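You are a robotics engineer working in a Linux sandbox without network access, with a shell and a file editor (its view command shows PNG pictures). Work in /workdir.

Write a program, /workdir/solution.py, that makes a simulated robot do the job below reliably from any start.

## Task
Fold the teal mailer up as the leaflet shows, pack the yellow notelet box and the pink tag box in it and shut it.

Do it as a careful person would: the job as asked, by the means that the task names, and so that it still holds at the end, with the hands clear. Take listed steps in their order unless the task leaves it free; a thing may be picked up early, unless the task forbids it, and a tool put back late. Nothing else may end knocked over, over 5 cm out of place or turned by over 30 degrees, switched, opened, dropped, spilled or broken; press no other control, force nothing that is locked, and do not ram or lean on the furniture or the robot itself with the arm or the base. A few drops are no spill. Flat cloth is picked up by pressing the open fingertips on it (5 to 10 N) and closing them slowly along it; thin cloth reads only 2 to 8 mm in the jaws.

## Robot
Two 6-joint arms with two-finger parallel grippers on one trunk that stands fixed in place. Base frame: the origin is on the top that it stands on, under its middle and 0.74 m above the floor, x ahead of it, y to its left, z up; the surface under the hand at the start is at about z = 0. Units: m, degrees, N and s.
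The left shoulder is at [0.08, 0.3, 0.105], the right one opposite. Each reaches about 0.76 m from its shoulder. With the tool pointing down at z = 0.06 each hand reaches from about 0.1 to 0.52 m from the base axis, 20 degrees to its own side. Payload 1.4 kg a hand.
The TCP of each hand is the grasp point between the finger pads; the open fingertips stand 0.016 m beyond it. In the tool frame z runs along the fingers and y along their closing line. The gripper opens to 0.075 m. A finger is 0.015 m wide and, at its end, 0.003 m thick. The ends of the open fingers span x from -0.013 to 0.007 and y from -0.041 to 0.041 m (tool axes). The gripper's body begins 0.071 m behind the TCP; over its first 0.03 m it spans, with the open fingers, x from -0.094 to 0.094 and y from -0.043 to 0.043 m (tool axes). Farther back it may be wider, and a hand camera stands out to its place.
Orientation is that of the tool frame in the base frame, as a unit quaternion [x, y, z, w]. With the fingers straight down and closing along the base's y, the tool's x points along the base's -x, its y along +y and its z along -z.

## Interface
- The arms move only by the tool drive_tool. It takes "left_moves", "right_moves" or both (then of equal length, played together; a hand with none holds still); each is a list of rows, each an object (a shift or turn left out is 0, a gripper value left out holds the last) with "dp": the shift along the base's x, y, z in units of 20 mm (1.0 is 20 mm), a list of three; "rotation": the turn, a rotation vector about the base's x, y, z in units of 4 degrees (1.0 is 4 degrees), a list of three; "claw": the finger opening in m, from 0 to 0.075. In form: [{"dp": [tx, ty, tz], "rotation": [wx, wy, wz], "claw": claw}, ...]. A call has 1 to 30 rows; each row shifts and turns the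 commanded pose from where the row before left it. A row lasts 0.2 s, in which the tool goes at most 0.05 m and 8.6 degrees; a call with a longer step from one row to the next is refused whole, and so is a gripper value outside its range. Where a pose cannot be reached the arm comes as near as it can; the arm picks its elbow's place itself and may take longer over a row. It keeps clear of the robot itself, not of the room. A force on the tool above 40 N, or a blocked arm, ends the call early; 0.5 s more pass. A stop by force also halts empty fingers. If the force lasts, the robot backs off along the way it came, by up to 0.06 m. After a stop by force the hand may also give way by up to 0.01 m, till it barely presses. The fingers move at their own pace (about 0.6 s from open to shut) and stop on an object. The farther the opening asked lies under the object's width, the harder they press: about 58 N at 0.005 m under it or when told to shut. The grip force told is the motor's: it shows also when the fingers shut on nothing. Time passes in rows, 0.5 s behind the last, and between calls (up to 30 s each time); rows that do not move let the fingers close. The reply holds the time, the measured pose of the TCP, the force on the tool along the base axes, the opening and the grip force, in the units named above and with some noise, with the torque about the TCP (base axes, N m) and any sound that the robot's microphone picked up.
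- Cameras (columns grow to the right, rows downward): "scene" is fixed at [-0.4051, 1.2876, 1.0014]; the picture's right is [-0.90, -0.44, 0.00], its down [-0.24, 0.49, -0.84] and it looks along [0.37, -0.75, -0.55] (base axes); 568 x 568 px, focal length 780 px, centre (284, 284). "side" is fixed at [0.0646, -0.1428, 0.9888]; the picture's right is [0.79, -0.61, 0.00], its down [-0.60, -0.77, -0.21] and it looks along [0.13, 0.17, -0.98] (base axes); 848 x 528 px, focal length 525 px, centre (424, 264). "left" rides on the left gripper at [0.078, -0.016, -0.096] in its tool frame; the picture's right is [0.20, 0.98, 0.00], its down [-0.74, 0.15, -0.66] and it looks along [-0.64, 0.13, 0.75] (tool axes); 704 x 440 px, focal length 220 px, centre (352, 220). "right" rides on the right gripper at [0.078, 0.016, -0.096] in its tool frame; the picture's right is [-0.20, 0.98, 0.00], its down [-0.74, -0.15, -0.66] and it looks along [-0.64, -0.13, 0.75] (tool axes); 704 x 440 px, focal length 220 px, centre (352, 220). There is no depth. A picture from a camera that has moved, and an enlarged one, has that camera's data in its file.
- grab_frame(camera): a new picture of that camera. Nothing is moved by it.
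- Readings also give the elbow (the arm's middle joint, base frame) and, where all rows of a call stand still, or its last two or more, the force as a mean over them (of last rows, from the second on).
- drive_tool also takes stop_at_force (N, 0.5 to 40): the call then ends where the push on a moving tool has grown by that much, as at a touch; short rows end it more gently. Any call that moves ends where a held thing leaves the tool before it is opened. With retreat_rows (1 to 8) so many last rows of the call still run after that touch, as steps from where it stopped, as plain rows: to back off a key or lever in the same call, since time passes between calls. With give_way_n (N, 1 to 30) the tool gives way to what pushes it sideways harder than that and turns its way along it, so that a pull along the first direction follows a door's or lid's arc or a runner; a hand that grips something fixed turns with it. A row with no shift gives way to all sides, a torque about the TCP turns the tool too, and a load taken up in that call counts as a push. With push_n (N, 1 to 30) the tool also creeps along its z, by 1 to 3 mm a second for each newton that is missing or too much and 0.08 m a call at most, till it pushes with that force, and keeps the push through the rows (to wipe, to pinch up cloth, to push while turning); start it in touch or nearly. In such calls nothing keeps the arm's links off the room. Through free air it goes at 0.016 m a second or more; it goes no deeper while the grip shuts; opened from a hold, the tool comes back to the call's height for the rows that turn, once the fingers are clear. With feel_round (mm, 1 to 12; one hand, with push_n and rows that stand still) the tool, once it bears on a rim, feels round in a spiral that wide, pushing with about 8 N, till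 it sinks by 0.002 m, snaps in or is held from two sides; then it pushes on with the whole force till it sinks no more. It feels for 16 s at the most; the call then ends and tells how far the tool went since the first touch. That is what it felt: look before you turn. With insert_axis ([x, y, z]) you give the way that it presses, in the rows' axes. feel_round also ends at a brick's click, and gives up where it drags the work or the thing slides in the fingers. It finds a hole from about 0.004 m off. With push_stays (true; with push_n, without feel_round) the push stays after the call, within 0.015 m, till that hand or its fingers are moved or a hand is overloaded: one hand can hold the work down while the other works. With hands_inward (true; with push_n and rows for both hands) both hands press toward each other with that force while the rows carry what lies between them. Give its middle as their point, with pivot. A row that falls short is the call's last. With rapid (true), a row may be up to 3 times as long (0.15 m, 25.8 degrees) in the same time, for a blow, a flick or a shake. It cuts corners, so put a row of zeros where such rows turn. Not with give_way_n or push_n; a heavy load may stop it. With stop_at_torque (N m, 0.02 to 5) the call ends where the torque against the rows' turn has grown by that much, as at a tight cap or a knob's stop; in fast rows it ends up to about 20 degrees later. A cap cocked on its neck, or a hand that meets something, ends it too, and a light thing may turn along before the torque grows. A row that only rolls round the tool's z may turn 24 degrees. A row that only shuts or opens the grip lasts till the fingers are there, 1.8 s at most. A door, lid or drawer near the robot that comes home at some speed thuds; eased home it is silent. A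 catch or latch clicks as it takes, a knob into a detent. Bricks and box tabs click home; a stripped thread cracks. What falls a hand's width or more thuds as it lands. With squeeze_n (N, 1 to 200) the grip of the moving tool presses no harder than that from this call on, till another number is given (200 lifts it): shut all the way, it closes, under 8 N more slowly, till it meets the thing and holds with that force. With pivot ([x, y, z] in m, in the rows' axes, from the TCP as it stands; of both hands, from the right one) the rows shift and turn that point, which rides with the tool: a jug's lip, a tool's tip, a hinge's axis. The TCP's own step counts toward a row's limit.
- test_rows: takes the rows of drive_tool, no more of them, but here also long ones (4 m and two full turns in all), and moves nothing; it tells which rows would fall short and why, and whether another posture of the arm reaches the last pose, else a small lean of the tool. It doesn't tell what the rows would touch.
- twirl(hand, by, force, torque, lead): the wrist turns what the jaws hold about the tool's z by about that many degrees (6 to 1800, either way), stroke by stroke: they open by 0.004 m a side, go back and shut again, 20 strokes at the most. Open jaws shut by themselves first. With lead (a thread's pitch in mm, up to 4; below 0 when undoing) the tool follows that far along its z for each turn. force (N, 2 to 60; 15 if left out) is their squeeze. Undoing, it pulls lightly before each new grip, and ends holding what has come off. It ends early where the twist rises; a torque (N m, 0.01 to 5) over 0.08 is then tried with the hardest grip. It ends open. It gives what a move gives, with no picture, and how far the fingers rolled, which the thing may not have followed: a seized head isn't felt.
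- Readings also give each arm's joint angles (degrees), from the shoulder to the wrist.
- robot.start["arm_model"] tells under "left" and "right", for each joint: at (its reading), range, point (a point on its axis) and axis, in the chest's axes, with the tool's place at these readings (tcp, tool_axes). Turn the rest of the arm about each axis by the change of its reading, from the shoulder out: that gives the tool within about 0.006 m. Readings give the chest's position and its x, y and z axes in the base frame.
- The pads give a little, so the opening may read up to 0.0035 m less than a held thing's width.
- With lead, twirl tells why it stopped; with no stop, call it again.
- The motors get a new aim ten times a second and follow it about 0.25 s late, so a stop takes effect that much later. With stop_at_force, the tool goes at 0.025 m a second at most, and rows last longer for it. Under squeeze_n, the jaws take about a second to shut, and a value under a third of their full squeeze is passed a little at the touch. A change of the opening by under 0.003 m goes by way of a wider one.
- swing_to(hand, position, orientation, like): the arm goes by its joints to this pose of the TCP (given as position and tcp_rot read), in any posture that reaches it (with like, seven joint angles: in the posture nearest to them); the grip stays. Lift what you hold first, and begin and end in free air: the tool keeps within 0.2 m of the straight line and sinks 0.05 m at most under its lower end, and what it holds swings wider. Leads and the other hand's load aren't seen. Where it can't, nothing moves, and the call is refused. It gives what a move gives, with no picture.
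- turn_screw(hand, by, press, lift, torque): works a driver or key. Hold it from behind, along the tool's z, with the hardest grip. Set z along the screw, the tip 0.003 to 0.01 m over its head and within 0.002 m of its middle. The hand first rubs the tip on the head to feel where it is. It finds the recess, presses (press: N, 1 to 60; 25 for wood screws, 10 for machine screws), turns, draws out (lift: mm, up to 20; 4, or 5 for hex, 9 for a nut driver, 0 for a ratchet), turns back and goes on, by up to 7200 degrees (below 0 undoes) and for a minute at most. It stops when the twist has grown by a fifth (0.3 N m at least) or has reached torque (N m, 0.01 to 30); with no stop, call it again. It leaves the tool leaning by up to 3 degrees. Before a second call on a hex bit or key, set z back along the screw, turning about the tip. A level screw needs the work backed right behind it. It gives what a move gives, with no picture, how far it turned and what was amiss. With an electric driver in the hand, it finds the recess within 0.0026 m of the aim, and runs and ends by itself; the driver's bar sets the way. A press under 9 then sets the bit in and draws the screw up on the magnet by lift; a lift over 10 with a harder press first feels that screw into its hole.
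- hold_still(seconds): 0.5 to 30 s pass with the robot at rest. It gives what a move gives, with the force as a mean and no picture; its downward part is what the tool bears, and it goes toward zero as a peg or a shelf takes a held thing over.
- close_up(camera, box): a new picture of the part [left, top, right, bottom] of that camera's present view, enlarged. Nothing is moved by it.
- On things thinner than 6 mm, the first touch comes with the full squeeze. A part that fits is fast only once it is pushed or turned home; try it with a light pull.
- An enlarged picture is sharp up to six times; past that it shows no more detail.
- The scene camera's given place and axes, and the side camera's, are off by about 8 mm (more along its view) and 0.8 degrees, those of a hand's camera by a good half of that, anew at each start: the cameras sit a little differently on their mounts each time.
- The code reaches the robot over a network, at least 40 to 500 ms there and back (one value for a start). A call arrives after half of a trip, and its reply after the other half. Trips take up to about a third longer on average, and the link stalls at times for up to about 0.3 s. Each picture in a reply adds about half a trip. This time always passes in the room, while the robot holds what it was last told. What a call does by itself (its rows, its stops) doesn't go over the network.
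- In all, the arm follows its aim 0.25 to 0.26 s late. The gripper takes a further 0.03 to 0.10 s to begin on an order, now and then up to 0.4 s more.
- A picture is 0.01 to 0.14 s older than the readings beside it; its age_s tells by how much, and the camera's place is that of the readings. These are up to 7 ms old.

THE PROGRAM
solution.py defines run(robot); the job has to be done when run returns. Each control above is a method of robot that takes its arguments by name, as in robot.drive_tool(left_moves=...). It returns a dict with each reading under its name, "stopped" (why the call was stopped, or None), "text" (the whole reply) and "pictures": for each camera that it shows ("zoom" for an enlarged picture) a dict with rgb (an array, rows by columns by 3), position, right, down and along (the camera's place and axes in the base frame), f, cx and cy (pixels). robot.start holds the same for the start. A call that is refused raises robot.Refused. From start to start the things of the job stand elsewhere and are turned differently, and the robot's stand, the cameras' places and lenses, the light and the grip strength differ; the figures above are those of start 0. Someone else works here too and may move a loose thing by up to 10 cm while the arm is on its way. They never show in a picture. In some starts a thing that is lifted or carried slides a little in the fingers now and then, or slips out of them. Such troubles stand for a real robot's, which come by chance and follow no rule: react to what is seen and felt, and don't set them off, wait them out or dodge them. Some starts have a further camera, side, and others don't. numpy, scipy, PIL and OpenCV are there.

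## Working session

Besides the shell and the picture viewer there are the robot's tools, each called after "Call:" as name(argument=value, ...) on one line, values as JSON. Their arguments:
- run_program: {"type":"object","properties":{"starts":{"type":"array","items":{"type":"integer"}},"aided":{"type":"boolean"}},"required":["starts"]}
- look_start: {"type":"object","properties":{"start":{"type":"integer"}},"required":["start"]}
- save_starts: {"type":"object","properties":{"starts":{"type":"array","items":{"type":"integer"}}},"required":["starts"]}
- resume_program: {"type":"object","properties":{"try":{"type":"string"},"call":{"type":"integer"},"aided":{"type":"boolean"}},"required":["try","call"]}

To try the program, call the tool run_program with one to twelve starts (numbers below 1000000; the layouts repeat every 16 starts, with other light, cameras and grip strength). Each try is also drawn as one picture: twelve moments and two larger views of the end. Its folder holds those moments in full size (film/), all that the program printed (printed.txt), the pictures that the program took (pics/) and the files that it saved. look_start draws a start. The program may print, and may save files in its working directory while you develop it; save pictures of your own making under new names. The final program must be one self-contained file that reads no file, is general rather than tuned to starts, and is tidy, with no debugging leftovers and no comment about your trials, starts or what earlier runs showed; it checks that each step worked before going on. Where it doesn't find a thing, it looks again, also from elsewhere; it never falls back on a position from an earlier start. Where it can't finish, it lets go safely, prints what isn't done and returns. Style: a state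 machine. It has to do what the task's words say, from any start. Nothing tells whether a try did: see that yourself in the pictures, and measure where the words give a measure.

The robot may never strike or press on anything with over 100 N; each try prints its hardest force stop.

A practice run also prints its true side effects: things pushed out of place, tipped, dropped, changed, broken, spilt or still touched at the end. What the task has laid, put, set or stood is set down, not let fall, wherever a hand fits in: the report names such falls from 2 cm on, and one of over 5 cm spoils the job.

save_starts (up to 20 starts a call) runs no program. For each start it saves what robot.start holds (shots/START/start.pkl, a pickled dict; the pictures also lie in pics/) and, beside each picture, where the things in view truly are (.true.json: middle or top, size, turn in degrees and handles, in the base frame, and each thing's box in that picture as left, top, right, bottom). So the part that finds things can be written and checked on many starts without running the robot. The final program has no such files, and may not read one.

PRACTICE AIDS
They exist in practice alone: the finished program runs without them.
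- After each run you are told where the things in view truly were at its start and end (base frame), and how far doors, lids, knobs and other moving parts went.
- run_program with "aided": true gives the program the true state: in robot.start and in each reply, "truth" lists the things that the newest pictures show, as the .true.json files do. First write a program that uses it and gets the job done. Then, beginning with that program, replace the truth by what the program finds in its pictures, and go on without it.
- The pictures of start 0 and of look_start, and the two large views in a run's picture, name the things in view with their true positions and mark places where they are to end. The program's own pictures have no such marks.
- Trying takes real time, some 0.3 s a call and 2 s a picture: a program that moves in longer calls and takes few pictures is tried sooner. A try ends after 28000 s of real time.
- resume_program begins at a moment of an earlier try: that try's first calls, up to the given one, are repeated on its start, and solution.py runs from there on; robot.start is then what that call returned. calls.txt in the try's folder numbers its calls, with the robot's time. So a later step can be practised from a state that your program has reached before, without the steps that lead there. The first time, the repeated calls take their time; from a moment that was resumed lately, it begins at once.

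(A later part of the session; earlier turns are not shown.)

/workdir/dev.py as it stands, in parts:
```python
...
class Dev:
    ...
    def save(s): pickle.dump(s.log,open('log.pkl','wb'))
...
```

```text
truly, at the end (base frame, m): yellow notelet box middle [0.277, 0.001, 0.012], turned -88.0 degrees; teal mailer left wall top middle [0.274, 0.084, 0.06], turned to 88.1 degrees (shut 90.0, open 0.0); teal mailer right wall top middle [0.285, -0.086, 0.06], turned to 82.4 degrees (shut 90.0, open 0.0); teal mailer left outer wall middle [0.274, 0.087, 0.031], turned to 89.5 degrees (shut 90.0, open 0.0); teal mailer left back ear middle [0.306, 0.086, 0.03], turned to 89.5 degrees (shut 90.0, open 0.0); teal mailer right outer wall middle [0.286, -0.089, 0.031], turned to 89.6 degrees (shut 90.0, open 0.0); teal mailer left inner wall middle [0.274, 0.08, 0.031], turned to 91.2 degrees (shut 90.0, open 0.0); teal mailer left front ear middle [0.243, 0.082, 0.029], turned to 89.5 degrees (shut 90.0, open 0.0); teal mailer right front ear middle [0.255, -0.088, 0.029], turned to 89.5 degrees (shut 90.0, open 0.0); teal mailer left lid wing middle [0.277, 0.071, 0.037], turned to 103.2 degrees (shut 90.0, open 0.0); teal mailer right inner wall middle [0.285, -0.082, 0.032], turned to 96.8 degrees (shut 90.0, open 0.0); teal mailer right back ear middle [0.317, -0.084, 0.03], turned to 89.5 degrees (shut 90.0, open 0.0); teal mailer right lid wing middle [0.287, -0.073, 0.037], turned to 103.1 degrees (shut 90.0, open 0.0); teal mailer lid middle [0.282, -0.001, 0.058], turned to 92.5 degrees (shut 90.0, open 0.0); teal mailer tuck flap middle [0.227, -0.005, 0.031], turned to 86.9 degrees (shut 90.0, open 0.0); teal mailer front wall middle [0.224, -0.005, 0.03],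 turned to 91.3 degrees (shut 90.0, open 0.0)
truly, parts that move: teal mailer left inner wall turns from 90 (shut) to 0 (open) degrees: 0 at the start, 0 to 112.3 on the way, 91.2 at the end; teal mailer left wall top turns from 90 (shut) to 0 (open) degrees: 0 at the start, -0.2 to 89.6 on the way, 88.1 at the end; teal mailer left front ear turns from 90 (shut) to 0 (open) degrees: -0 at the start, -29.3 to 166.2 on the way, 89.5 at the end; teal mailer right inner wall turns from 90 (shut) to 0 (open) degrees: 0 at the start, 0 to 111.3 on the way, 96.8 at the end; teal mailer right lid wing turns from 90 (shut) to 0 (open) degrees: 0 at the start, 0 to 172 on the way, 103.1 at the end; teal mailer left outer wall turns from 90 (shut) to 0 (open) degrees: -0 at the start, -0 to 90.5 on the way, 89.5 at the end; teal mailer right back ear turns from 90 (shut) to 0 (open) degrees: 0 at the start, 0 to 172 on the way, 89.5 at the end; teal mailer right wall top turns from 90 (shut) to 0 (open) degrees: 0 at the start, 0 to 98 on the way, 82.4 at the end
the right hand missed the yellow notelet box
The mailer is folded, packed and shut.

start 134: the program ran to its end; ended at 1194 s after 432 calls; force stops 0; side effects: none; picture: runs/086_start134/film.png
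truly, at the start (base frame, m): teal mailer middle [0.148, 0.029, 0.002], turned -102.0 degrees; yellow notelet box middle [0.258, 0.342, 0.009], turned -118.0 degrees; teal mailer inside top [0.152, 0.028, 0.003], turned -102.0 degrees; pink tag box middle [0.237, -0.314, 0.009], turned 84.0 degrees; teal mailer left lid wing middle [0.335, 0.09, 0.002], turned to 0.0 degrees (shut 90.0, open 0.0); teal mailer right lid wing middle [0.295, -0.102, 0.002], turned to 0.0 degrees (shut 90.0, open 0.0); teal mailer left back ear middle [0.253, 0.119, 0.002], turned to 0.0 degrees (shut 90.0, open 0.0); teal mailer left inner wall middle [0.185, 0.206, 0.002], turned to 0.0 degrees (shut 90.0, open 0.0); teal mailer left wall top middle [0.179, 0.175, 0.002], turned to 0.0 degrees (shut 90.0, open 0.0); teal mailer left outer wall middle [0.172, 0.144, 0.002], turned to -0.0 degrees (shut 90.0, open 0.0); teal mailer tuck flap middle [0.393, -0.022, 0.002], turned to -0.0 degrees (shut 90.0, open 0.0); teal mailer right back ear middle [0.208, -0.096, 0.002], turned to 0.0 degrees (shut 90.0, open 0.0); mailer leaflet middle [0.556, 0.011, 0.133], turned -80.0 degrees; teal mailer lid middle [0.314, -0.006, 0.002], turned to -0.0 degrees (shut 90.0, open 0.0); teal mailer right inner wall middle [0.111, -0.149, 0.002], turned to 0.0 degrees (shut 90.0, open 0.0); teal mailer back wall middle [0.232, 0.011, 0.002], turned to -0.0 degrees (shut 90.0, open 0.0)
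truly, at the end (base frame, m): teal mailer middle [0.289, 0.003, 0.002], turned -86.0 degrees; yellow notelet box middle [0.293, 0.006, 0.012], turned 92.0 degrees; teal mailer inside top [0.293, 0.003, 0.003], turned -86.0 degrees; pink tag box middle [0.294, 0.002, 0.029], turned -86.0 degrees; teal mailer left wall top middle [0.282, 0.088, 0.06], turned to 89.5 degrees (shut 90.0, open 0.0); teal mailer right wall top middle [0.295, -0.082, 0.06], turned to 88.3 degrees (shut 90.0, open 0.0); teal mailer left outer wall middle [0.282, 0.091, 0.031], turned to 89.5 degrees (shut 90.0, open 0.0); teal mailer left front ear middle [0.252, 0.086, 0.029], turned to 89.5 degrees (shut 90.0, open 0.0); teal mailer left inner wall middle [0.283, 0.084, 0.031], turned to 89.8 degrees (shut 90.0, open 0.0); teal mailer left back ear middle [0.314, 0.09, 0.03], turned to 89.5 degrees (shut 90.0, open 0.0); teal mailer right outer wall middle [0.295, -0.085, 0.031], turned to 89.5 degrees (shut 90.0, open 0.0); teal mailer right front ear middle [0.264, -0.084, 0.029], turned to 89.5 degrees (shut 90.0, open 0.0); teal mailer left lid wing middle [0.286, 0.075, 0.037], turned to 103.2 degrees (shut 90.0, open 0.0); teal mailer right inner wall middle [0.294, -0.078, 0.031], turned to 91.0 degrees (shut 90.0, open 0.0); teal mailer right back ear middle [0.327, -0.079, 0.03], turned to 89.5 degrees (shut 90.0, open 0.0); teal mailer right lid wing middle [0.296, -0.069, 0.037], turned to 103.2 degrees (shut 90.0, open 0.0)
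truly, parts that move: teal mailer left lid wing turns from 90 (shut) to 0 (open) degrees: 0 at the start, 0 to 172 on the way, 103.2 at the end; teal mailer right lid wing turns from 90 (shut) to 0 (open) degrees: 0 at the start, 0 to 172 on the way, 103.2 at the end; teal mailer left back ear turns from 90 (shut) to 0 (open) degrees: 0 at the start, 0 to 172 on the way, 89.5 at the end; teal mailer left inner wall turns from 90 (shut) to 0 (open) degrees: 0 at the start, 0 to 103.5 on the way, 89.8 at the end; teal mailer left wall top turns from 90 (shut) to 0 (open) degrees: 0 at the start, 0 to 91.4 on the way, 89.5 at the end; teal mailer left outer wall turns from 90 (shut) to 0 (open) degrees: -0 at the start, -0.1 to 90.5 on the way, 89.5 at the end; teal mailer tuck flap turns from 90 (shut) to 0 (open) degrees: -0 at the start, -0 to 111.3 on the way, 86.4 at the end; teal mailer right back ear turns from 90 (shut) to 0 (open) degrees: 0 at the start, 0 to 172 on the way, 89.5 at the end
the left hand missed the yellow notelet box
The mailer is folded, packed and shut.

start 135: the program ran to its end; ended at 1462 s after 483 calls; force stops 0; side effects: none; picture: runs/086_start135/film.png
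truly, at the start (base frame, m): teal mailer middle [0.21, -0.158, 0.002], turned 51.0 degrees; yellow notelet box middle [0.205, -0.48, 0.009], turned -110.0 degrees; teal mailer inside top [0.207, -0.156, 0.003], turned 51.0 degrees; pink tag box middle [0.006, 0.134, 0.009], turned -24.0 degrees; teal mailer front wall middle [0.276, -0.212, 0.002], turned to 0.0 degrees (shut 90.0, open 0.0); teal mailer right front ear middle [0.344, -0.126, 0.002], turned to -0.0 degrees (shut 90.0, open 0.0); teal mailer left front ear middle [0.206, -0.296, 0.002], turned to -0.0 degrees (shut 90.0, open 0.0); teal mailer right outer wall middle [0.283, -0.067, 0.002], turned to -0.0 degrees (shut 90.0, open 0.0); teal mailer left outer wall middle [0.136, -0.25, 0.002], turned to -0.0 degrees (shut 90.0, open 0.0); teal mailer right wall top middle [0.304, -0.042, 0.002], turned to 0.0 degrees (shut 90.0, open 0.0); teal mailer left wall top middle [0.116, -0.275, 0.002], turned to 0.0 degrees (shut 90.0, open 0.0); teal mailer right inner wall middle [0.324, -0.017, 0.002], turned to 0.0 degrees (shut 90.0, open 0.0); teal mailer left inner wall middle [0.096, -0.3, 0.002], turned to 0.0 degrees (shut 90.0, open 0.0); teal mailer back wall middle [0.143, -0.104, 0.002], turned to -0.0 degrees (shut 90.0, open 0.0); teal mailer right back ear middle [0.213, -0.02, 0.002], turned to 0.0 degrees (shut 90.0, open 0.0); teal mailer left back ear middle [0.075, -0.191, 0.002], turned to 0.0 degrees (shut 90.0, open 0.0)
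truly, at the end (base frame, m): teal mailer middle [0.259, 0.0, 0.002], turned -83.0 degrees; yellow notelet box middle [0.256, -0.002, 0.012], turned 98.0 degrees; teal mailer inside top [0.262, 0.0, 0.003], turned -83.0 degrees; pink tag box middle [0.257, -0.006, 0.029], turned -84.0 degrees; teal mailer left wall top middle [0.247, 0.084, 0.06], turned to 88.1 degrees (shut 90.0, open 0.0); teal mailer right wall top middle [0.27, -0.085, 0.06], turned to 85.7 degrees (shut 90.0, open 0.0); teal mailer left outer wall middle [0.247, 0.088, 0.031], turned to 89.5 degrees (shut 90.0, open 0.0); teal mailer left back ear middle [0.279, 0.088, 0.03], turned to 89.5 degrees (shut 90.0, open 0.0); teal mailer right outer wall middle [0.27, -0.088, 0.031], turned to 89.5 degrees (shut 90.0, open 0.0); teal mailer right front ear middle [0.239, -0.088, 0.029], turned to 89.5 degrees (shut 90.0, open 0.0); teal mailer left inner wall middle [0.248, 0.081, 0.031], turned to 91.2 degrees (shut 90.0, open 0.0); teal mailer right inner wall middle [0.269, -0.081, 0.032], turned to 93.6 degrees (shut 90.0, open 0.0); teal mailer left lid wing middle [0.251, 0.072, 0.037], turned to 103.2 degrees (shut 90.0, open 0.0); teal mailer left front ear middle [0.217, 0.08, 0.029], turned to 89.5 degrees (shut 90.0, open 0.0); teal mailer right lid wing middle [0.27, -0.071, 0.037], turned to 103.2 degrees (shut 90.0, open 0.0); teal mailer right back ear middle [0.301, -0.08, 0.03], turned to 89.5 degrees (shut 90.0, open 0.0)
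truly, parts that move: teal mailer front wall turns from 90 (shut) to 0 (open) degrees: 0 at the start, 0 to 147.3 on the way, 91.3 at the end; teal mailer right front ear turns from 90 (shut) to 0 (open) degrees: -0 at the start, -29.3 to 163.8 on the way, 89.5 at the end; teal mailer left front ear turns from 90 (shut) to 0 (open) degrees: -0 at the start, -29.3 to 164.8 on the way, 89.5 at the end; teal mailer right outer wall turns from 90 (shut) to 0 (open) degrees: -0 at the start, -0.1 to 90.2 on the way, 89.5 at the end; teal mailer left outer wall turns from 90 (shut) to 0 (open) degrees: -0 at the start, -0 to 90.5 on the way, 89.5 at the end; teal mailer right wall top turns from 90 (shut) to 0 (open) degrees: 0 at the start, -0.9 to 98.1 on the way, 85.7 at the end; teal mailer left wall top turns from 90 (shut) to 0 (open) degrees: 0 at the start, -0.1 to 90.4 on the way, 88.1 at the end; teal mailer right inner wall turns from 90 (shut) to 0 (open) degrees: 0 at the start, -1.3 to 111 on the way, 93.6 at the end
the right hand finds no table there
The mailer is folded, packed and shut.

start 136: the program ran to its end; ended at 1520 s after 537 calls; force stops 0; side effects: none; picture: runs/086_start136/film.png
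truly, at the start (base frame, m): teal mailer middle [0.186, -0.114, 0.002], turned 111.0 degrees; yellow notelet box middle [0.171, -0.493, 0.009], turned -5.0 degrees; teal mailer inside top [0.183, -0.115, 0.003], turned 111.0 degrees; pink tag box middle [0.22, 0.227, 0.009], turned 62.0 degrees; teal mailer left front ear middle [0.304, -0.186, 0.002], turned to -0.0 degrees (shut 90.0, open 0.0); teal mailer left inner wall middle [0.252, -0.283, 0.002], turned to 0.0 degrees (shut 90.0, open 0.0); teal mailer left wall top middle [0.24, -0.254, 0.002], turned to 0.0 degrees (shut 90.0, open 0.0); teal mailer left outer wall middle [0.229, -0.223, 0.002], turned to -0.0 degrees (shut 90.0, open 0.0); teal mailer front wall middle [0.266, -0.083, 0.002], turned to 0.0 degrees (shut 90.0, open 0.0); teal mailer left back ear middle [0.147, -0.246, 0.002], turned to 0.0 degrees (shut 90.0, open 0.0); teal mailer right front ear middle [0.225, 0.019, 0.002], turned to -0.0 degrees (shut 90.0, open 0.0); teal mailer back wall middle [0.106, -0.145, 0.002], turned to -0.0 degrees (shut 90.0, open 0.0); teal mailer left lid wing middle [0.063, -0.267, 0.002], turned to 0.0 degrees (shut 90.0, open 0.0); teal mailer right inner wall middle [0.121, 0.056, 0.002], turned to 0.0 degrees (shut 90.0, open 0.0); teal mailer right wall top middle [0.132, 0.026, 0.002], turned to 0.0 degrees (shut 90.0, open 0.0); teal mailer right outer wall middle [0.144, -0.004, 0.002], turned to -0.0 degrees (shut 90.0, open 0.0)
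truly, at the end (base frame, m): teal mailer middle [0.282, 0.018, 0.002], turned -82.0 degrees; yellow notelet box middle [0.281, 0.013, 0.012], turned 96.0 degrees; teal mailer inside top [0.286, 0.019, 0.003], turned -82.0 degrees; pink tag box middle [0.281, 0.019, 0.029], turned 97.0 degrees; teal mailer left wall top middle [0.27, 0.103, 0.06], turned to 88.7 degrees (shut 90.0, open 0.0); teal mailer left outer wall middle [0.269, 0.106, 0.031], turned to 89.5 degrees (shut 90.0, open 0.0); teal mailer left back ear middle [0.301, 0.107, 0.03], turned to 89.5 degrees (shut 90.0, open 0.0); teal mailer left inner wall middle [0.27, 0.099, 0.031], turned to 90.5 degrees (shut 90.0, open 0.0); teal mailer left front ear middle [0.239, 0.098, 0.029], turned to 89.5 degrees (shut 90.0, open 0.0); teal mailer left lid wing middle [0.274, 0.09, 0.037], turned to 103.2 degrees (shut 90.0, open 0.0); teal mailer right wall top middle [0.295, -0.066, 0.06], turned to 89.7 degrees (shut 90.0, open 0.0); teal mailer right front ear middle [0.264, -0.071, 0.029], turned to 89.5 degrees (shut 90.0, open 0.0); teal mailer right outer wall middle [0.295, -0.069, 0.031], turned to 89.5 degrees (shut 90.0, open 0.0); teal mailer right inner wall middle [0.294, -0.062, 0.031], turned to 89.6 degrees (shut 90.0, open 0.0); teal mailer right lid wing middle [0.295, -0.053, 0.037], turned to 103.1 degrees (shut 90.0, open 0.0); teal mailer right back ear middle [0.326, -0.061, 0.03], turned to 89.5 degrees (shut 90.0, open 0.0)
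truly, parts that move: teal mailer left front ear turns from 90 (shut) to 0 (open) degrees: -0 at the start, -27.9 to 164.1 on the way, 89.5 at the end; teal mailer left inner wall turns from 90 (shut) to 0 (open) degrees: 0 at the start, -0.1 to 111.5 on the way, 90.5 at the end; teal mailer left wall top turns from 90 (shut) to 0 (open) degrees: 0 at the start, -0.3 to 92.1 on the way, 88.7 at the end; teal mailer left outer wall turns from 90 (shut) to 0 (open) degrees: -0 at the start, -0 to 90.4 on the way, 89.5 at the end; teal mailer front wall turns from 90 (shut) to 0 (open) degrees: 0 at the start, 0 to 146.8 on the way, 91.3 at the end; teal mailer left back ear turns from 90 (shut) to 0 (open) degrees: 0 at the start, 0 to 172 on the way, 89.5 at the end; teal mailer right front ear turns from 90 (shut) to 0 (open) degrees: -0 at the start, -27.9 to 167.9 on the way, 89.5 at the end; teal mailer back wall turns from 90 (shut) to 0 (open) degrees: -0 at the start, -0 to 89.3 on the way, 89.3 at the end
The mailer is folded, packed and shut.

start 137: the program ran to its end; ended at 1551 s after 520 calls; force stops 0; side effects: none; picture: runs/086_start137/film.png
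truly, at the start (base frame, m): teal mailer middle [0.328, -0.158, 0.002], turned 92.0 degrees; yellow notelet box middle [0.109, -0.465, 0.009], turned -34.0 degrees; teal mailer inside top [0.324, -0.158, 0.003], turned 92.0 degrees; pink tag box middle [0.274, 0.22, 0.009], turned -17.0 degrees; teal mailer left front ear middle [0.416, -0.265, 0.002], turned to -0.0 degrees (shut 90.0, open 0.0); teal mailer left wall top middle [0.334, -0.308, 0.002], turned to 0.0 degrees (shut 90.0, open 0.0); teal mailer left outer wall middle [0.332, -0.276, 0.002], turned to -0.0 degrees (shut 90.0, open 0.0); teal mailer left inner wall middle [0.335, -0.34, 0.002], turned to 0.0 degrees (shut 90.0, open 0.0); teal mailer front wall middle [0.413, -0.155, 0.002], turned to 0.0 degrees (shut 90.0, open 0.0); teal mailer left back ear middle [0.248, -0.271, 0.002], turned to 0.0 degrees (shut 90.0, open 0.0); teal mailer back wall middle [0.243, -0.161, 0.002], turned to -0.0 degrees (shut 90.0, open 0.0); teal mailer left lid wing middle [0.162, -0.262, 0.002], turned to 0.0 degrees (shut 90.0, open 0.0); teal mailer right front ear middle [0.409, -0.045, 0.002], turned to -0.0 degrees (shut 90.0, open 0.0); teal mailer right outer wall middle [0.324, -0.041, 0.002], turned to -0.0 degrees (shut 90.0, open 0.0); teal mailer lid middle [0.159, -0.164, 0.002], turned to -0.0 degrees (shut 90.0, open 0.0); teal mailer right inner wall middle [0.322, 0.023, 0.002], turned to 0.0 degrees (shut 90.0, open 0.0)
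truly, at the end (base frame, m): teal mailer middle [0.259, 0.004, 0.002], turned -82.0 degrees; yellow notelet box middle [0.248, 0.006, 0.012], turned 89.0 degrees; teal mailer inside top [0.263, 0.005, 0.003], turned -82.0 degrees; pink tag box middle [0.249, 0.009, 0.029], turned -92.0 degrees; teal mailer left wall top middle [0.247, 0.089, 0.06], turned to 89.1 degrees (shut 90.0, open 0.0); teal mailer left outer wall middle [0.246, 0.092, 0.031], turned to 89.5 degrees (shut 90.0, open 0.0); teal mailer right wall top middle [0.271, -0.08, 0.06], turned to 86.8 degrees (shut 90.0, open 0.0); teal mailer left back ear middle [0.278, 0.093, 0.03], turned to 89.5 degrees (shut 90.0, open 0.0); teal mailer left inner wall middle [0.247, 0.085, 0.031], turned to 90.2 degrees (shut 90.0, open 0.0); teal mailer left lid wing middle [0.251, 0.076, 0.037], turned to 103.2 degrees (shut 90.0, open 0.0); teal mailer left front ear middle [0.216, 0.084, 0.029], turned to 89.5 degrees (shut 90.0, open 0.0); teal mailer right outer wall middle [0.271, -0.083, 0.031], turned to 89.5 degrees (shut 90.0, open 0.0); teal mailer right front ear middle [0.24, -0.084, 0.029], turned to 89.5 degrees (shut 90.0, open 0.0); teal mailer right inner wall middle [0.27, -0.076, 0.031], turned to 92.5 degrees (shut 90.0, open 0.0); teal mailer right lid wing middle [0.271, -0.067, 0.037], turned to 103.2 degrees (shut 90.0, open 0.0); teal mailer right back ear middle [0.302, -0.075, 0.03], turned to 89.5 degrees (shut 90.0, open 0.0)
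truly, parts that move: teal mailer left front ear turns from 90 (shut) to 0 (open) degrees: -0 at the start, -30.5 to 164.8 on the way, 89.5 at the end; teal mailer left wall top turns from 90 (shut) to 0 (open) degrees: 0 at the start, -0.2 to 90.6 on the way, 89.1 at the end; teal mailer left outer wall turns from 90 (shut) to 0 (open) degrees: -0 at the start, -0.1 to 90.5 on the way, 89.5 at the end; teal mailer left inner wall turns from 90 (shut) to 0 (open) degrees: 0 at the start, 0 to 113 on the way, 90.2 at the end; teal mailer front wall turns from 90 (shut) to 0 (open) degrees: 0 at the start, 0 to 147.5 on the way, 91.3 at the end; teal mailer left back ear turns from 90 (shut) to 0 (open) degrees: 0 at the start, 0 to 172 on the way, 89.5 at the end; teal mailer back wall turns from 90 (shut) to 0 (open) degrees: -0 at the start, -0.1 to 89.2 on the way, 89.2 at the end; teal mailer left lid wing turns from 90 (shut) to 0 (open) degrees: 0 at the start, 0 to 172 on the way, 103.2 at the end
The mailer is folded, packed and shut.

start 138: the program ran to its end; ended at 2178 s after 750 calls; force stops 1, the hardest at 40 N; side effects: order box on the floor; picture: runs/086_start138/film.png
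truly, at the start (base frame, m): teal mailer middle [0.437, -0.261, 0.002], turned 4.0 degrees; yellow notelet box middle [0.225, -0.18, 0.009], turned -131.0 degrees; teal mailer inside top [0.437, -0.257, 0.003], turned 4.0 degrees; pink tag box middle [0.779, -0.107, 0.009], turned -55.0 degrees; teal mailer front wall middle [0.442, -0.346, 0.002], turned to 0.0 degrees (shut 90.0, open 0.0); teal mailer left outer wall middle [0.32, -0.268, 0.002], turned to -0.0 degrees (shut 90.0, open 0.0); teal mailer left front ear middle [0.332, -0.352, 0.002], turned to -0.0 degrees (shut 90.0, open 0.0); mailer leaflet middle [0.5, 0.182, 0.133], turned 8.0 degrees; teal mailer left wall top middle [0.287, -0.27, 0.002], turned to 0.0 degrees (shut 90.0, open 0.0); teal mailer back wall middle [0.431, -0.175, 0.002], turned to -0.0 degrees (shut 90.0, open 0.0); teal mailer left back ear middle [0.322, -0.183, 0.002], turned to 0.0 degrees (shut 90.0, open 0.0); teal mailer left inner wall middle [0.256, -0.272, 0.002], turned to 0.0 degrees (shut 90.0, open 0.0); teal mailer right front ear middle [0.552, -0.338, 0.002], turned to -0.0 degrees (shut 90.0, open 0.0); teal mailer right outer wall middle [0.554, -0.253, 0.002], turned to -0.0 degrees (shut 90.0, open 0.0); teal mailer right back ear middle [0.541, -0.17, 0.002], turned to 0.0 degrees (shut 90.0, open 0.0); teal mailer right wall top middle [0.586, -0.251, 0.002], turned to 0.0 degrees (shut 90.0, open 0.0)
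truly, at the end (base frame, m): teal mailer middle [0.453, -1.015, -0.738], turned 133.0 degrees; yellow notelet box middle [0.23, 0.309, 0.009], turned 88.0 degrees; teal mailer inside top [0.456, -1.013, -0.74], turned 133.0 degrees; pink tag box middle [0.807, -0.125, 0.009], turned -46.0 degrees
truly, parts that move: teal mailer front wall turns from 90 (shut) to 0 (open) degrees: 0 at the start, 0 to 0 on the way, 0 at the end; teal mailer left outer wall turns from 90 (shut) to 0 (open) degrees: -0 at the start, -0 to 0.4 on the way, 0.3 at the end; teal mailer left front ear turns from 90 (shut) to 0 (open) degrees: -0 at the start, -0 to 0.1 on the way, 0.1 at the end; teal mailer left wall top turns from 90 (shut) to 0 (open) degrees: 0 at the start, 0 to 0 on the way, 0 at the end; teal mailer back wall turns from 90 (shut) to 0 (open) degrees: -0 at the start, -1 to -0 on the way, -1 at the end; teal mailer left back ear turns from 90 (shut) to 0 (open) degrees: 0 at the start, 0 to 0.1 on the way, 0.1 at the end; teal mailer left inner wall turns from 90 (shut) to 0 (open) degrees: 0 at the start, 0 to 0 on the way, 0 at the end; teal mailer right front ear turns from 90 (shut) to 0 (open) degrees: -0 at the start, -0 to -0 on the way, -0 at the end
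clear: stopped in row 2 (left hand): the force on the tool passed its limit at 40 N (the readings are from after the stop); the commanded pose is now the measured one
bring: the flat mailer is nowhere to be seen
bring: the flat mailer is nowhere to be seen
bring: the flat mailer is nowhere to be seen
bring: the flat mailer is nowhere to be seen
bring: the flat mailer is nowhere to be seen
settle: the flat mailer is nowhere to be seen
settle: the flat mailer is nowhere to be seen
settle: the flat mailer is nowhere to be seen
Not done: the front wall is not folded; the back wall is not folded; the left front ear is not folded; the left back ear is not folded; the left outer wall is not folded; the right front ear is not folded; the right back ear is not folded; the right outer wall is not folded; the yellow notelet box is not packed; the pink tag box is not packed; the lid is not shut.

start 139: the program ran to its end; ended at 1357 s after 450 calls; force stops 0; side effects: none; picture: runs/086_start139/film.png
truly, at the start (base frame, m): teal mailer middle [0.135, -0.13, 0.002], turned -110.0 degrees; yellow notelet box middle [0.279, 0.164, 0.009], turned 93.0 degrees; teal mailer inside top [0.138, -0.132, 0.003], turned -110.0 degrees; pink tag box middle [0.175, -0.521, 0.009], turned 30.0 degrees; teal mailer tuck flap middle [0.369, -0.215, 0.002], turned to -0.0 degrees (shut 90.0, open 0.0); teal mailer right lid wing middle [0.261, -0.281, 0.002], turned to 0.0 degrees (shut 90.0, open 0.0); mailer leaflet middle [0.538, -0.169, 0.133], turned -77.0 degrees; teal mailer lid middle [0.294, -0.188, 0.002], turned to -0.0 degrees (shut 90.0, open 0.0); teal mailer left lid wing middle [0.328, -0.096, 0.002], turned to 0.0 degrees (shut 90.0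, open 0.0); teal mailer right back ear middle [0.176, -0.262, 0.002], turned to 0.0 degrees (shut 90.0, open 0.0); teal mailer back wall middle [0.215, -0.16, 0.002], turned to -0.0 degrees (shut 90.0, open 0.0); teal mailer left back ear middle [0.251, -0.056, 0.002], turned to 0.0 degrees (shut 90.0, open 0.0); teal mailer right outer wall middle [0.095, -0.241, 0.002], turned to -0.0 degrees (shut 90.0, open 0.0); teal mailer right wall top middle [0.084, -0.271, 0.002], turned to 0.0 degrees (shut 90.0, open 0.0); teal mailer left inner wall middle [0.196, 0.04, 0.002], turned to 0.0 degrees (shut 90.0, open 0.0); teal mailer right inner wall middle [0.073, -0.301, 0.002], turned to 0.0 degrees (shut 90.0, open 0.0)
truly, at the end (base frame, m): teal mailer middle [0.276, 0.009, 0.002], turned -84.0 degrees; yellow notelet box middle [0.278, 0.014, 0.012], turned 96.0 degrees; teal mailer inside top [0.28, 0.009, 0.003], turned -84.0 degrees; pink tag box middle [0.277, 0.008, 0.029], turned -85.0 degrees; teal mailer left wall top middle [0.266, 0.093, 0.06], turned to 88.4 degrees (shut 90.0, open 0.0); teal mailer right wall top middle [0.285, -0.076, 0.06], turned to 89.6 degrees (shut 90.0, open 0.0); teal mailer left outer wall middle [0.266, 0.097, 0.031], turned to 89.5 degrees (shut 90.0, open 0.0); teal mailer left back ear middle [0.298, 0.097, 0.03], turned to 89.5 degrees (shut 90.0, open 0.0); teal mailer left inner wall middle [0.267, 0.09, 0.031], turned to 90.9 degrees (shut 90.0, open 0.0); teal mailer left front ear middle [0.236, 0.09, 0.029], turned to 89.5 degrees (shut 90.0, open 0.0); teal mailer left lid wing middle [0.27, 0.081, 0.037], turned to 103.2 degrees (shut 90.0, open 0.0); teal mailer right outer wall middle [0.285, -0.079, 0.031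], turned to 89.5 degrees (shut 90.0, open 0.0); teal mailer right front ear middle [0.254, -0.079, 0.029], turned to 89.5 degrees (shut 90.0, open 0.0); teal mailer right inner wall middle [0.285, -0.072, 0.031], turned to 89.7 degrees (shut 90.0, open 0.0); teal mailer right lid wing middle [0.286, -0.063, 0.037], turned to 103.2 degrees (shut 90.0, open 0.0); teal mailer right back ear middle [0.317, -0.072, 0.03], turned to 89.5 degrees (shut 90.0, open 0.0)
truly, parts that move: teal mailer tuck flap turns from 90 (shut) to 0 (open) degrees: -0 at the start, -0 to 112.4 on the way, 86.4 at the end; teal mailer right lid wing turns from 90 (shut) to 0 (open) degrees: 0 at the start, 0 to 172 on the way, 103.2 at the end; teal mailer lid turns from 90 (shut) to 0 (open) degrees: -0 at the start, -3.1 to 97.7 on the way, 93 at the end; teal mailer left lid wing turns from 90 (shut) to 0 (open) degrees: 0 at the start, 0 to 172 on the way, 103.2 at the end; teal mailer right back ear turns from 90 (shut) to 0 (open) degrees: 0 at the start, 0 to 172 on the way, 89.5 at the end; teal mailer back wall turns from 90 (shut) to 0 (open) degrees: -0 at the start, -0 to 89.3 on the way, 89.3 at the end; teal mailer left back ear turns from 90 (shut) to 0 (open) degrees: 0 at the start, 0 to 172 on the way, 89.5 at the end; teal mailer right outer wall turns from 90 (shut) to 0 (open) degrees: -0 at the start, -0 to 90.5 on the way, 89.5 at the end
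The mailer is folded, packed and shut.
```

View /workdir/runs/086_start138/film.png

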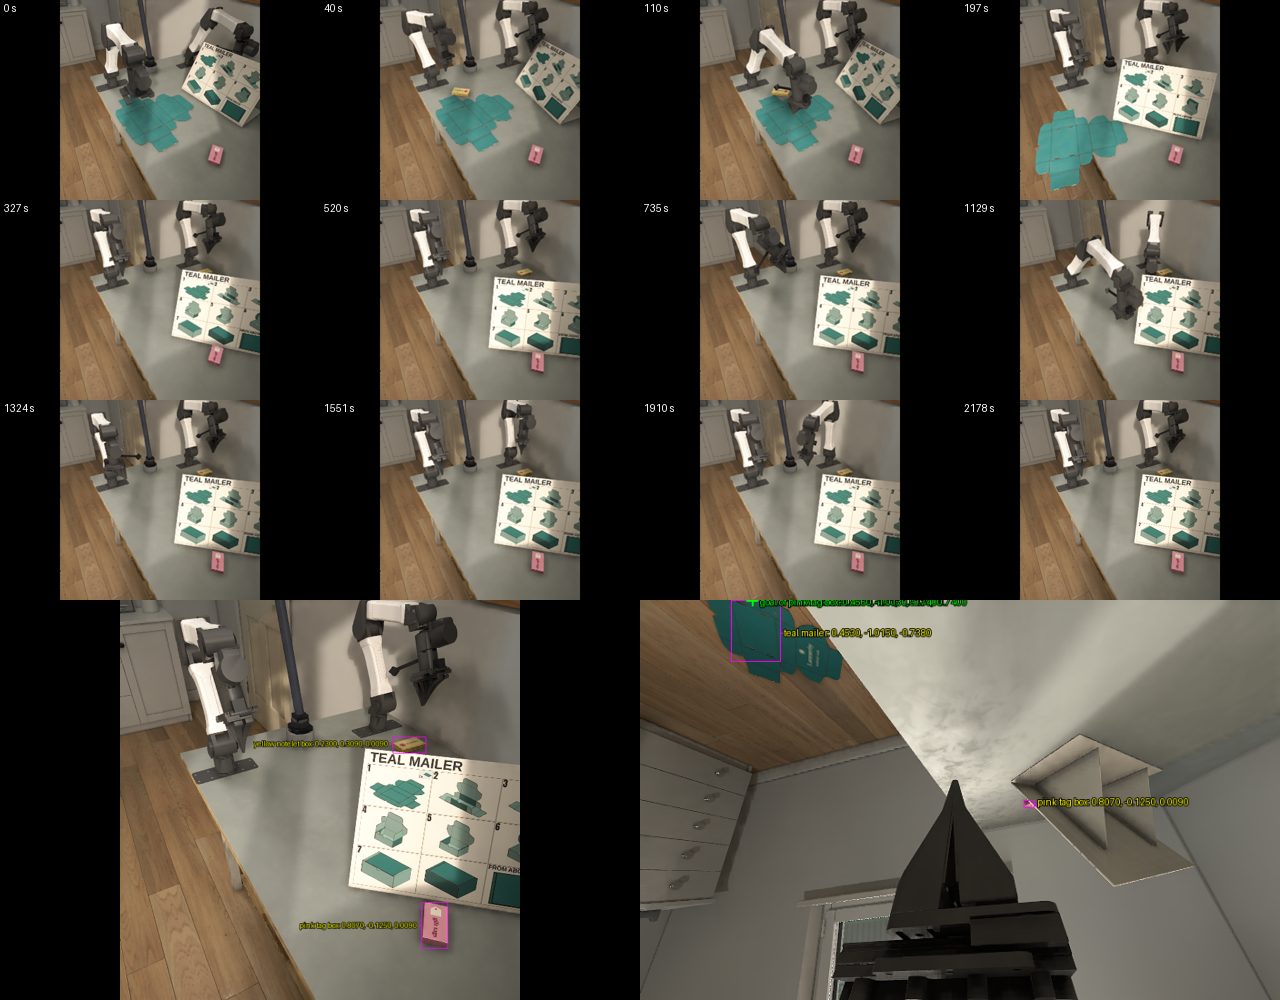

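View /workdir/runs/086_start137/film.png

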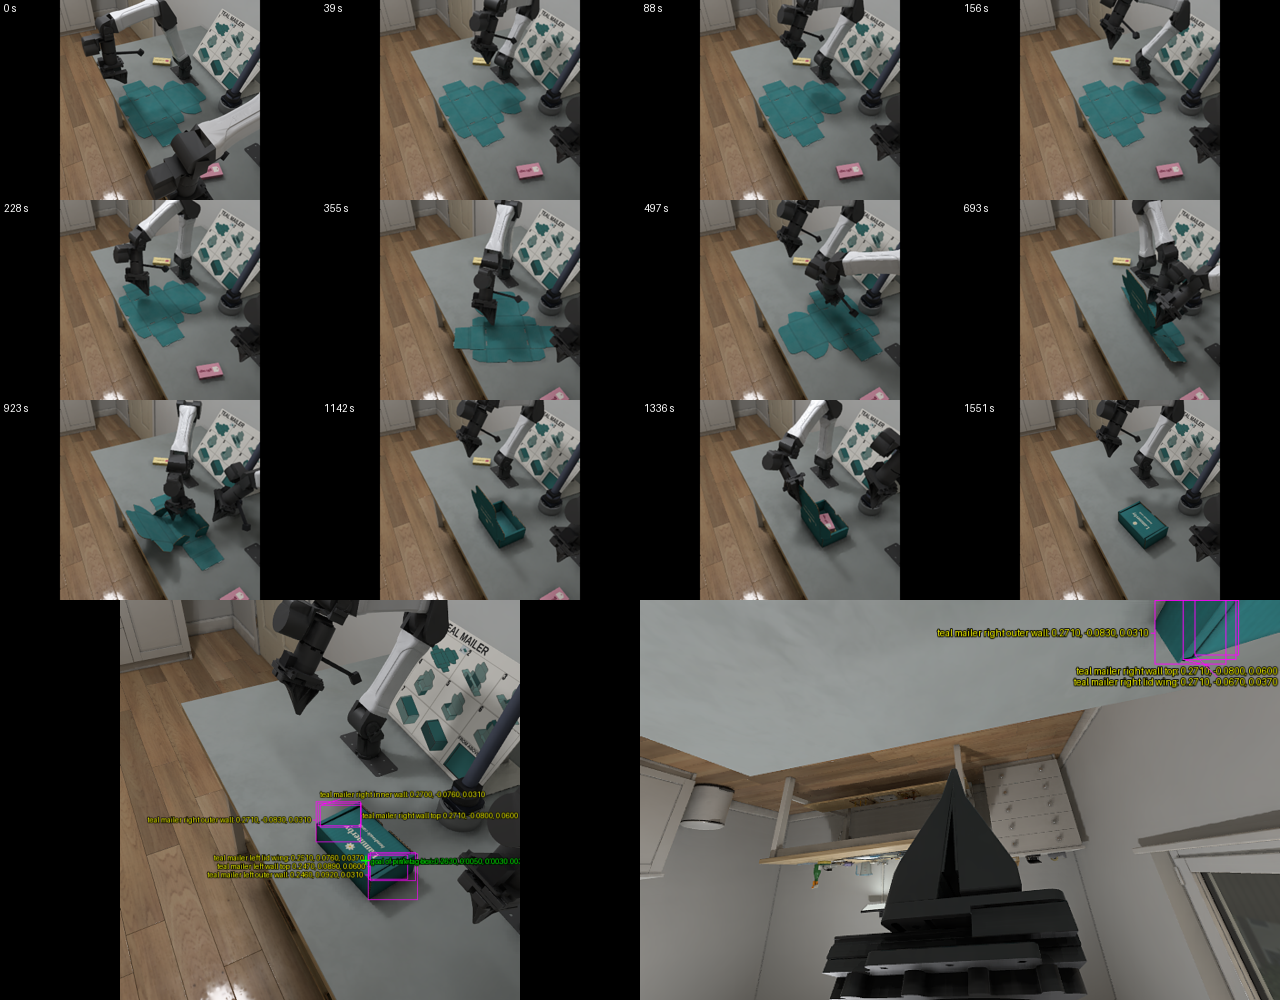

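```bash
cd /workdir; cp solution.py sol_086.py; rm -rf src_086; cp -r src src_086; ls runs/086_start138 runs/086_start138/film; ls runs/086_start138/pics | wc -l; wc -l runs/086_start138/calls.txt; cut -c1-150 runs/086_start138/calls.txt | head -30
```

```text
runs/086_start138:
calls.txt
film
film.png
pics
printed.txt
solution.py

runs/086_start138/film:
00_0s.png
01_40s.png
02_110s.png
03_197s.png
04_327s.png
05_520s.png
06_735s.png
07_1129s.png
08_1324s.png
09_1551s.png
10_1910s.png
11_2178s.png
542
750 runs/086_start138/calls.txt
1 1.6 s swing_to
2 3.3 s swing_to
3 4.7 s drive_tool
4 5.1 s grab_frame
5 10.1 s drive_tool
6 10.4 s grab_frame
7 15.1 s drive_tool
8 19.2 s drive_tool
9 19.6 s grab_frame
10 22.8 s drive_tool
11 23.2 s grab_frame
12 27.8 s drive_tool
13 29.2 s drive_tool
14 29.6 s grab_frame
15 34.5 s drive_tool
16 34.9 s grab_frame
17 39.6 s drive_tool
18 43.6 s drive_tool
19 44.0 s grab_frame
20 46.6 s drive_tool
21 46.9 s grab_frame
22 51.3 s drive_tool
23 66.5 s drive_tool
24 66.9 s grab_frame
25 70.7 s drive_tool
26 71.0 s grab_frame
27 73.5 s drive_tool
28 73.9 s grab_frame
29 78.0 s drive_tool
30 78.3 s grab_frame
```

```bash
cd /workdir && python -c "
from PIL import Image
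ims=[Image.open('runs/086_start138/film/'+n) for n in ['00_0s.png','01_40s.png','02_110s.png','03_197s.png']]
print(ims[0].size)
W,H=ims[0].size
o=Image.new('RGB',(2*W,2*H))
for k,i in enumerate(ims): o.paste(i,((k%2)*W,(k//2)*H))
o.save('v138.png')
"; sed -n 30,75p runs/086_start138/calls.txt | tr '\n' ';'; ls runs/086_start138/pics | grep png | head -60 | tr '\n' ' '; cat src/d_room.py
```

```text
(640, 400)
30 78.3 s grab_frame;31 80.7 s drive_tool;32 81.1 s grab_frame;33 84.4 s drive_tool;34 84.8 s grab_frame;35 87.5 s drive_tool;36 87.9 s grab_frame;37 92.0 s drive_tool;38 92.5 s grab_frame;39 96.7 s drive_tool;40 99.0 s drive_tool;41 99.4 s grab_frame;42 103.0 s drive_tool;43 103.4 s grab_frame;44 105.9 s drive_tool;45 106.3 s grab_frame;46 110.3 s drive_tool;47 110.7 s grab_frame;48 113.0 s drive_tool;49 113.4 s grab_frame;50 116.8 s drive_tool;51 117.2 s grab_frame;52 119.8 s drive_tool;53 120.2 s grab_frame;54 124.3 s drive_tool;55 124.7 s grab_frame;56 127.5 s drive_tool;57 163.0 s drive_tool;58 163.4 s grab_frame;59 167.1 s drive_tool;60 168.8 s drive_tool;61 171.7 s drive_tool;62 173.0 s drive_tool;63 179.5 s drive_tool;64 184.6 s drive_tool;65 185.9 s drive_tool;66 188.3 s drive_tool;67 189.4 s drive_tool;68 192.3 s drive_tool;69 196.9 s drive_tool;70 199.7 s drive_tool;71 201.0 s drive_tool;72 202.1 s swing_to;73 235.1 s drive_tool;74 238.4 s drive_tool;75 242.9 s drive_tool;000_left.png 000_right.png 000_scene.png 000_side.png 004_left.png 007_left.png 012_left.png 014_left.png 018_right.png 021_right.png 025_right.png 028_right.png 032_left.png 034_left.png 037_left.png 039_left.png 042_left.png 044_left.png 047_left.png 049_left.png 053_right.png 056_right.png 058_right.png 061_right.png 063_right.png 066_right.png 068_right.png 071_right.png 075_left.png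 107_left.png 110_right.png 114_left.png 117_right.png 121_left.png 124_right.png 128_left.png 130_left.png 133_left.png 136_left.png 139_right.png 141_right.png 145_right.png 147_right.png 150_left.png 152_left.png 156_left.png 159_left.png 163_right.png 165_right.png 168_right.png 172_right.png 187_left.png 190_right.png 193_left.png 198_right.png 201_left.png 206_right.png 209_left.png 211_left.png 214_left.png 

# ---------------------------------------------------------------- clearance

FINGER_BALLS = np.array([(-1, 1, 12, 5), (-4, 3, -8, 8), (-18, 3, -6, 5), (-4, 7, -32, 9), (-22, 7, -26, 9),
                         (-39, 7, -28, 7), (-6, 11, -57, 12), (-32, 11, -55, 12), (-58, 11, -52, 11),
                         (-85, 11, -63, 11)]) * MM
PALM_BALLS = np.array([(x, y, -81, 13) for x in (-86, -59, -32, -6) for y in (-30, 0, 30)] +
                      [(-44, 0, z, 31) for z in (-115, -145)] + [(5, 0, -114, 10), (42, 0, -110, 14)]) * MM
FINGERS = 2 * len(FINGER_BALLS)
HAND = FINGERS + len(PALM_BALLS) + 1
UPPER_ARM = slice(HAND, HAND + 6)
LINK_RADIUS = 0.046
WRIST_BALLS = np.array([(37, 9, 33), (0, -2, 32), (-30, -16, 25)]) * MM
POST_FOOT, POST_TOP = np.array([-0.007, -0.002, 0.098]), np.array([-0.147, 0, 0.5])
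POST_DRUMS = (0.063, 0.054), (0.041, 0.098)  # radius and height
POLE_RADIUS = 0.032
ARM_DRUM, ARM_PLATE = (0.04, 0.166), (0.05, 0.117, 0.045)
SILL = 0.055, 0.2, (0.2, 0.24)               # how far one may stand out from a side wall, from which x on, how high
UNREACHABLE = -1.0
DETOURS = (0, 0, 40), (-20, 130, 0), (0, 0, 90), (-40, 0, 15), (-60, 0, 60), (0, 0, 150)   # mm ahead, outward and up


def hull(arm, q, opening, camera=0.026):
    """Balls (x, y, z, radius) that fill fingers, palm, camera, links and what is carried."""
    T, P, A = arm.chain(q)
    finger = FINGER_BALLS + (0, opening / 2, 0, 0)
    hand = np.vstack([finger, finger * (1, -1, 1, 1), PALM_BALLS, np.r_[arm.mount[:3, 3], camera]])
    hand[:, :3] = carry(T, hand[:, :3])
    links = np.vstack([np.linspace(P[1], P[2], 6), np.linspace(P[2], P[3], 7), (P[3] + P[4]) / 2])
    wrist = P[4] + WRIST_BALLS[:, :2] @ [A[4], unit(P[3] - P[4] - 0.04 * A[4])]
    return np.vstack([hand, np.c_[links, np.full(len(links), LINK_RADIUS)], np.c_[wrist, WRIST_BALLS[:, 2]],
                      np.c_[carry(T, arm.load[:, :3]), arm.load[:, 3]]])


def ball_gap(a, b):
    return (np.linalg.norm(a[:, None, :3] - b[None, :, :3], axis=2) - a[:, None, 3] - b[None, :, 3]).min()


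def drum_gap(balls, foot, radius, height):
    aside = np.linalg.norm(balls[:, :2] - foot[:2], axis=1) - radius
    return (np.hypot(np.maximum(aside, 0), np.maximum(balls[:, 2] - height, 0)) - balls[:, 3]).min()


def post_gap(balls):
    pole = POST_TOP - POST_FOOT
    d = balls[:, :3] - POST_FOOT
    d -= np.clip(d @ pole / (pole @ pole), 0, 2)[:, None] * pole
    return min([(np.linalg.norm(d, axis=1) - POLE_RADIUS - balls[:, 3]).min()] +
               [drum_gap(balls, POST_FOOT, *drum) for drum in POST_DRUMS])


def base_gap(balls, foot):
    d = np.maximum(np.abs(balls[:, :3] - foot) - ARM_PLATE, 0)
    return min((np.linalg.norm(d, axis=1) - balls[:, 3]).min(), drum_gap(balls, foot, *ARM_DRUM))


def wall_gap(balls, arm):
    """Gap to the nearest side wall that the room can have beside an arm, and to a window sill on it."""
    aside = arm.elbow_room - balls[:, 1] * np.sign(arm.foot[1])
    depth, begin, (low, high) = SILL
    d = np.c_[begin - balls[:, 0], aside - depth, np.maximum(low - balls[:, 2], balls[:, 2] - high)]
    return (np.minimum(aside, np.linalg.norm(np.maximum(d, 0), axis=1)) - balls[:, 3]).min()


def within(points, corners):
    """Which points of a plane lie in a polygon."""
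    sides = np.roll(corners, -1, 0) - corners
    d = points[:, None, :2] - corners
    level = (d[..., 1] < 0) != (d[..., 1] < sides[:, 1])
    return (level & (d[..., 0] < d[..., 1] * sides[:, 0] / (sides[:, 1] + 1e-15))).sum(1) % 2 == 1


def plate_gaps(balls, T, corners, thickness):
    """Each ball's gap to a plate whose underside has these corners in the plane z = 0 of the pose T."""
    X = carry(inverse(T), balls[:, :3])
    sides = np.roll(corners, -1, 0) - corners
    d = X[:, None, :2] - corners
    along = np.clip((d * sides).sum(2) / ((sides * sides).sum(1) + 1e-12), 0, 1)
    aside = np.linalg.norm(d - along[..., None] * sides, axis=2).min(1)
    over = np.maximum(np.abs(X[:, 2] - thickness / 2) - thickness / 2, 0)
    return np.hypot(np.where(within(X, corners), 0, aside), over) - balls[:, 3]


def plate_gap(balls, *plate):
    return plate_gaps(balls, *plate).min()


def rectangle(length, width):
    return np.array([(1, 1), (-1, 1), (-1, -1), (1, -1)]) * (length / 2, width / 2)


class Stance:
    """An arm at one pose: the space it truly fills, and that which the robot's own guard reckons with."""

    def __init__(self, arm, q, opening, force=np.zeros(3)):
        told = q + arm.torques(q, force) / STIFFNESS
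        self.arm, self.q = arm, q
        self.true = hull(arm, q + arm.bend(q, 0), opening, 0.016) + np.r_[arm.error[BASE], 0]
        self.told = hull(arm, told, opening)
        self.slack = min(arm.slack(q), arm.slack(told))

    def own_gap(self):
        """The least gap to table, side wall, post, the arms' bases and the joints' ends (a degree for 3 mm)."""
        foot = self.arm.foot
        gaps = [3 * MM * (self.slack - 1), (self.true[FINGERS:, 2] - self.true[FINGERS:, 3]).min(),
                wall_gap(self.true, self.arm)]
        for balls in (self.true, self.told):
            gaps += [post_gap(balls), base_gap(balls[:HAND], foot), base_gap(balls[:HAND], foot * (1, -1, 1))]
        gaps.append(ball_gap(self.told[:HAND], self.told[UPPER_ARM]) - 0.003)
        return min(gaps)

    def gap_to(self, other):
        return min(ball_gap(self.true, other.true), ball_gap(self.told, other.told))


class Room:
    """Knows what stands where, and finds free ways for the hands."""

    def __init__(self, body):
        self.body = body
        self.plates = {}                     # name: (pose, corners, thickness)
        self.table = None                    # the least and the greatest x and y that it is known to reach

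    def on_table(self, points, margin=0.0):
        return ((self.table[0] + margin <= points[..., :2]) & (points[..., :2] <= self.table[1] - margin)).all(-1)

    def widen(self, points):
        """Notes that the room reaches as far as these points."""
        for arm in self.body.arms.values():
            arm.elbow_room = max(arm.elbow_room, (np.array(points)[:, 1] * np.sign(arm.foot[1])).max())

    def stances(self, hand, poses, opening, force=np.zeros(3)):
        """The arm at each of the poses, or None if one is out of reach."""
        arm, q, found = self.body.arms[hand], None, []
        for T in poses:
            q, miss = arm.reach(T, q)
            if miss > 1e-3:
                return None
            found.append(Stance(arm, q, opening, force))
        return found

    def now(self, hand):
        arm = self.body.arms[hand]
        stance = Stance(arm, arm.q, arm.width)
        stance.told = hull(arm, arm.aim, arm.width)
        return stance

    def gaps(self, stances, plates=(), others=()):
        """Each stance's least gap to the robot, to the plates and to the other arm's stances."""
        balls = np.vstack([s.true for s in stances])
        return np.min([[min([s.own_gap()] + [s.gap_to(o) for o in others]) for s in stances]] +
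                      [plate_gaps(balls, *plate).reshape(len(stances), -1).min(1) for plate in plates], 0)

    def gap(self, stances, plates=(), others=()):
        return UNREACHABLE if stances is None else self.gaps(stances, plates, others).min()

    def way(self, hand, goal, opening, plates):
        """Poses that lead to the goal, as clear of everything as can be."""
        arm, start = self.body.arms[hand], self.body.where(hand)
        other = [self.now(partner(hand))]
        first, (last, miss) = arm.q, arm.reach(goal)
        if miss > 1e-3:
            raise Trouble(f"the {hand} hand cannot reach")

        ends = [Stance(arm, q, opening) for q in (first, last)]
        ends = list(zip(self.gaps(ends, plates, other), ends))

        @cache
        def lack(a, b):
            """How much the way between two postures lacks of the gap wanted. Near the ends their own gaps will do."""
            count = int(np.abs(np.subtract(a, b)).max() / 0.07) + 3
            stances = [Stance(arm, q, opening) for q in np.linspace(a, b, count)]
            hands = np.array([s.true[:HAND, :3] for s in stances])
            wanted = [gap - 0.002 + 0.2 * np.linalg.norm(hands - end.true[:HAND, :3], axis=2).min(1)
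                      for gap, end in ends]
            return np.sum(np.maximum(np.min(wanted, 0).clip(max=0.012) - self.gaps(stances, plates, other), 0) ** 2)

        def cost(route):
            knots = [tuple(q) for q in (first, *route, last)]
            return np.sqrt(sum(map(lack, knots, knots[1:])))

        def beside(T, shift):
            q, miss = arm.reach(shifted(T, np.array(shift) * (1, np.sign(arm.foot[1]), 1) * MM))
            return [np.clip(q, arm.limits[:, 0] + 0.05, arm.limits[:, 1] - 0.05)] if miss < 1e-3 else []

        ups, downs = ([[]] + [beside(T, shift) for shift in DETOURS] for T in (start, goal))
        routes = sorted((up + down for up, down in product(ups, downs)), key=len)
        routes += [up + [arm.reach(rest_pose(arm))[0]] + down for up, down in zip(ups, downs)]
        route = next((route for route in routes if cost(route) < 0.001), None)
        if route is None:
            route = min(routes, key=cost)
            if cost(route) > 0.005:
                route = bent(between([first, *route, last], 2)[:-1], cost)
        self.short = cost(route)  # dev
        return [T for a, b in zip([first, *route], [*route, last]) for T in arm.sweep(a, b)]


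def bent(route, cost):
    """A route whose postures are changed by trial until it is clear."""
    chance = np.random.default_rng(0)
    for _ in range(250):
        if cost(route) < 0.004:
            break
        tried = route.copy()
        tried[chance.integers(len(route))] += chance.normal(0, 0.12, 6) * (chance.random(6) < 0.5)
        route = min(route, tried, key=cost)
    return route


def partner(hand):
    return HANDS[1 - HANDS.index(hand)]


def facing(along, x_axis):
    """The tool's orientation from the way its fingers point and the side its camera is on."""
    z = unit(along)
    x = unit(x_axis - z * np.dot(x_axis, z))
    return np.stack([x, np.cross(z, x), z], 1)


def rest_pose(arm):
    return pose(arm.foot + (0.2, 0, 0.19), facing(0.55 * EX - EZ, -EX))
```

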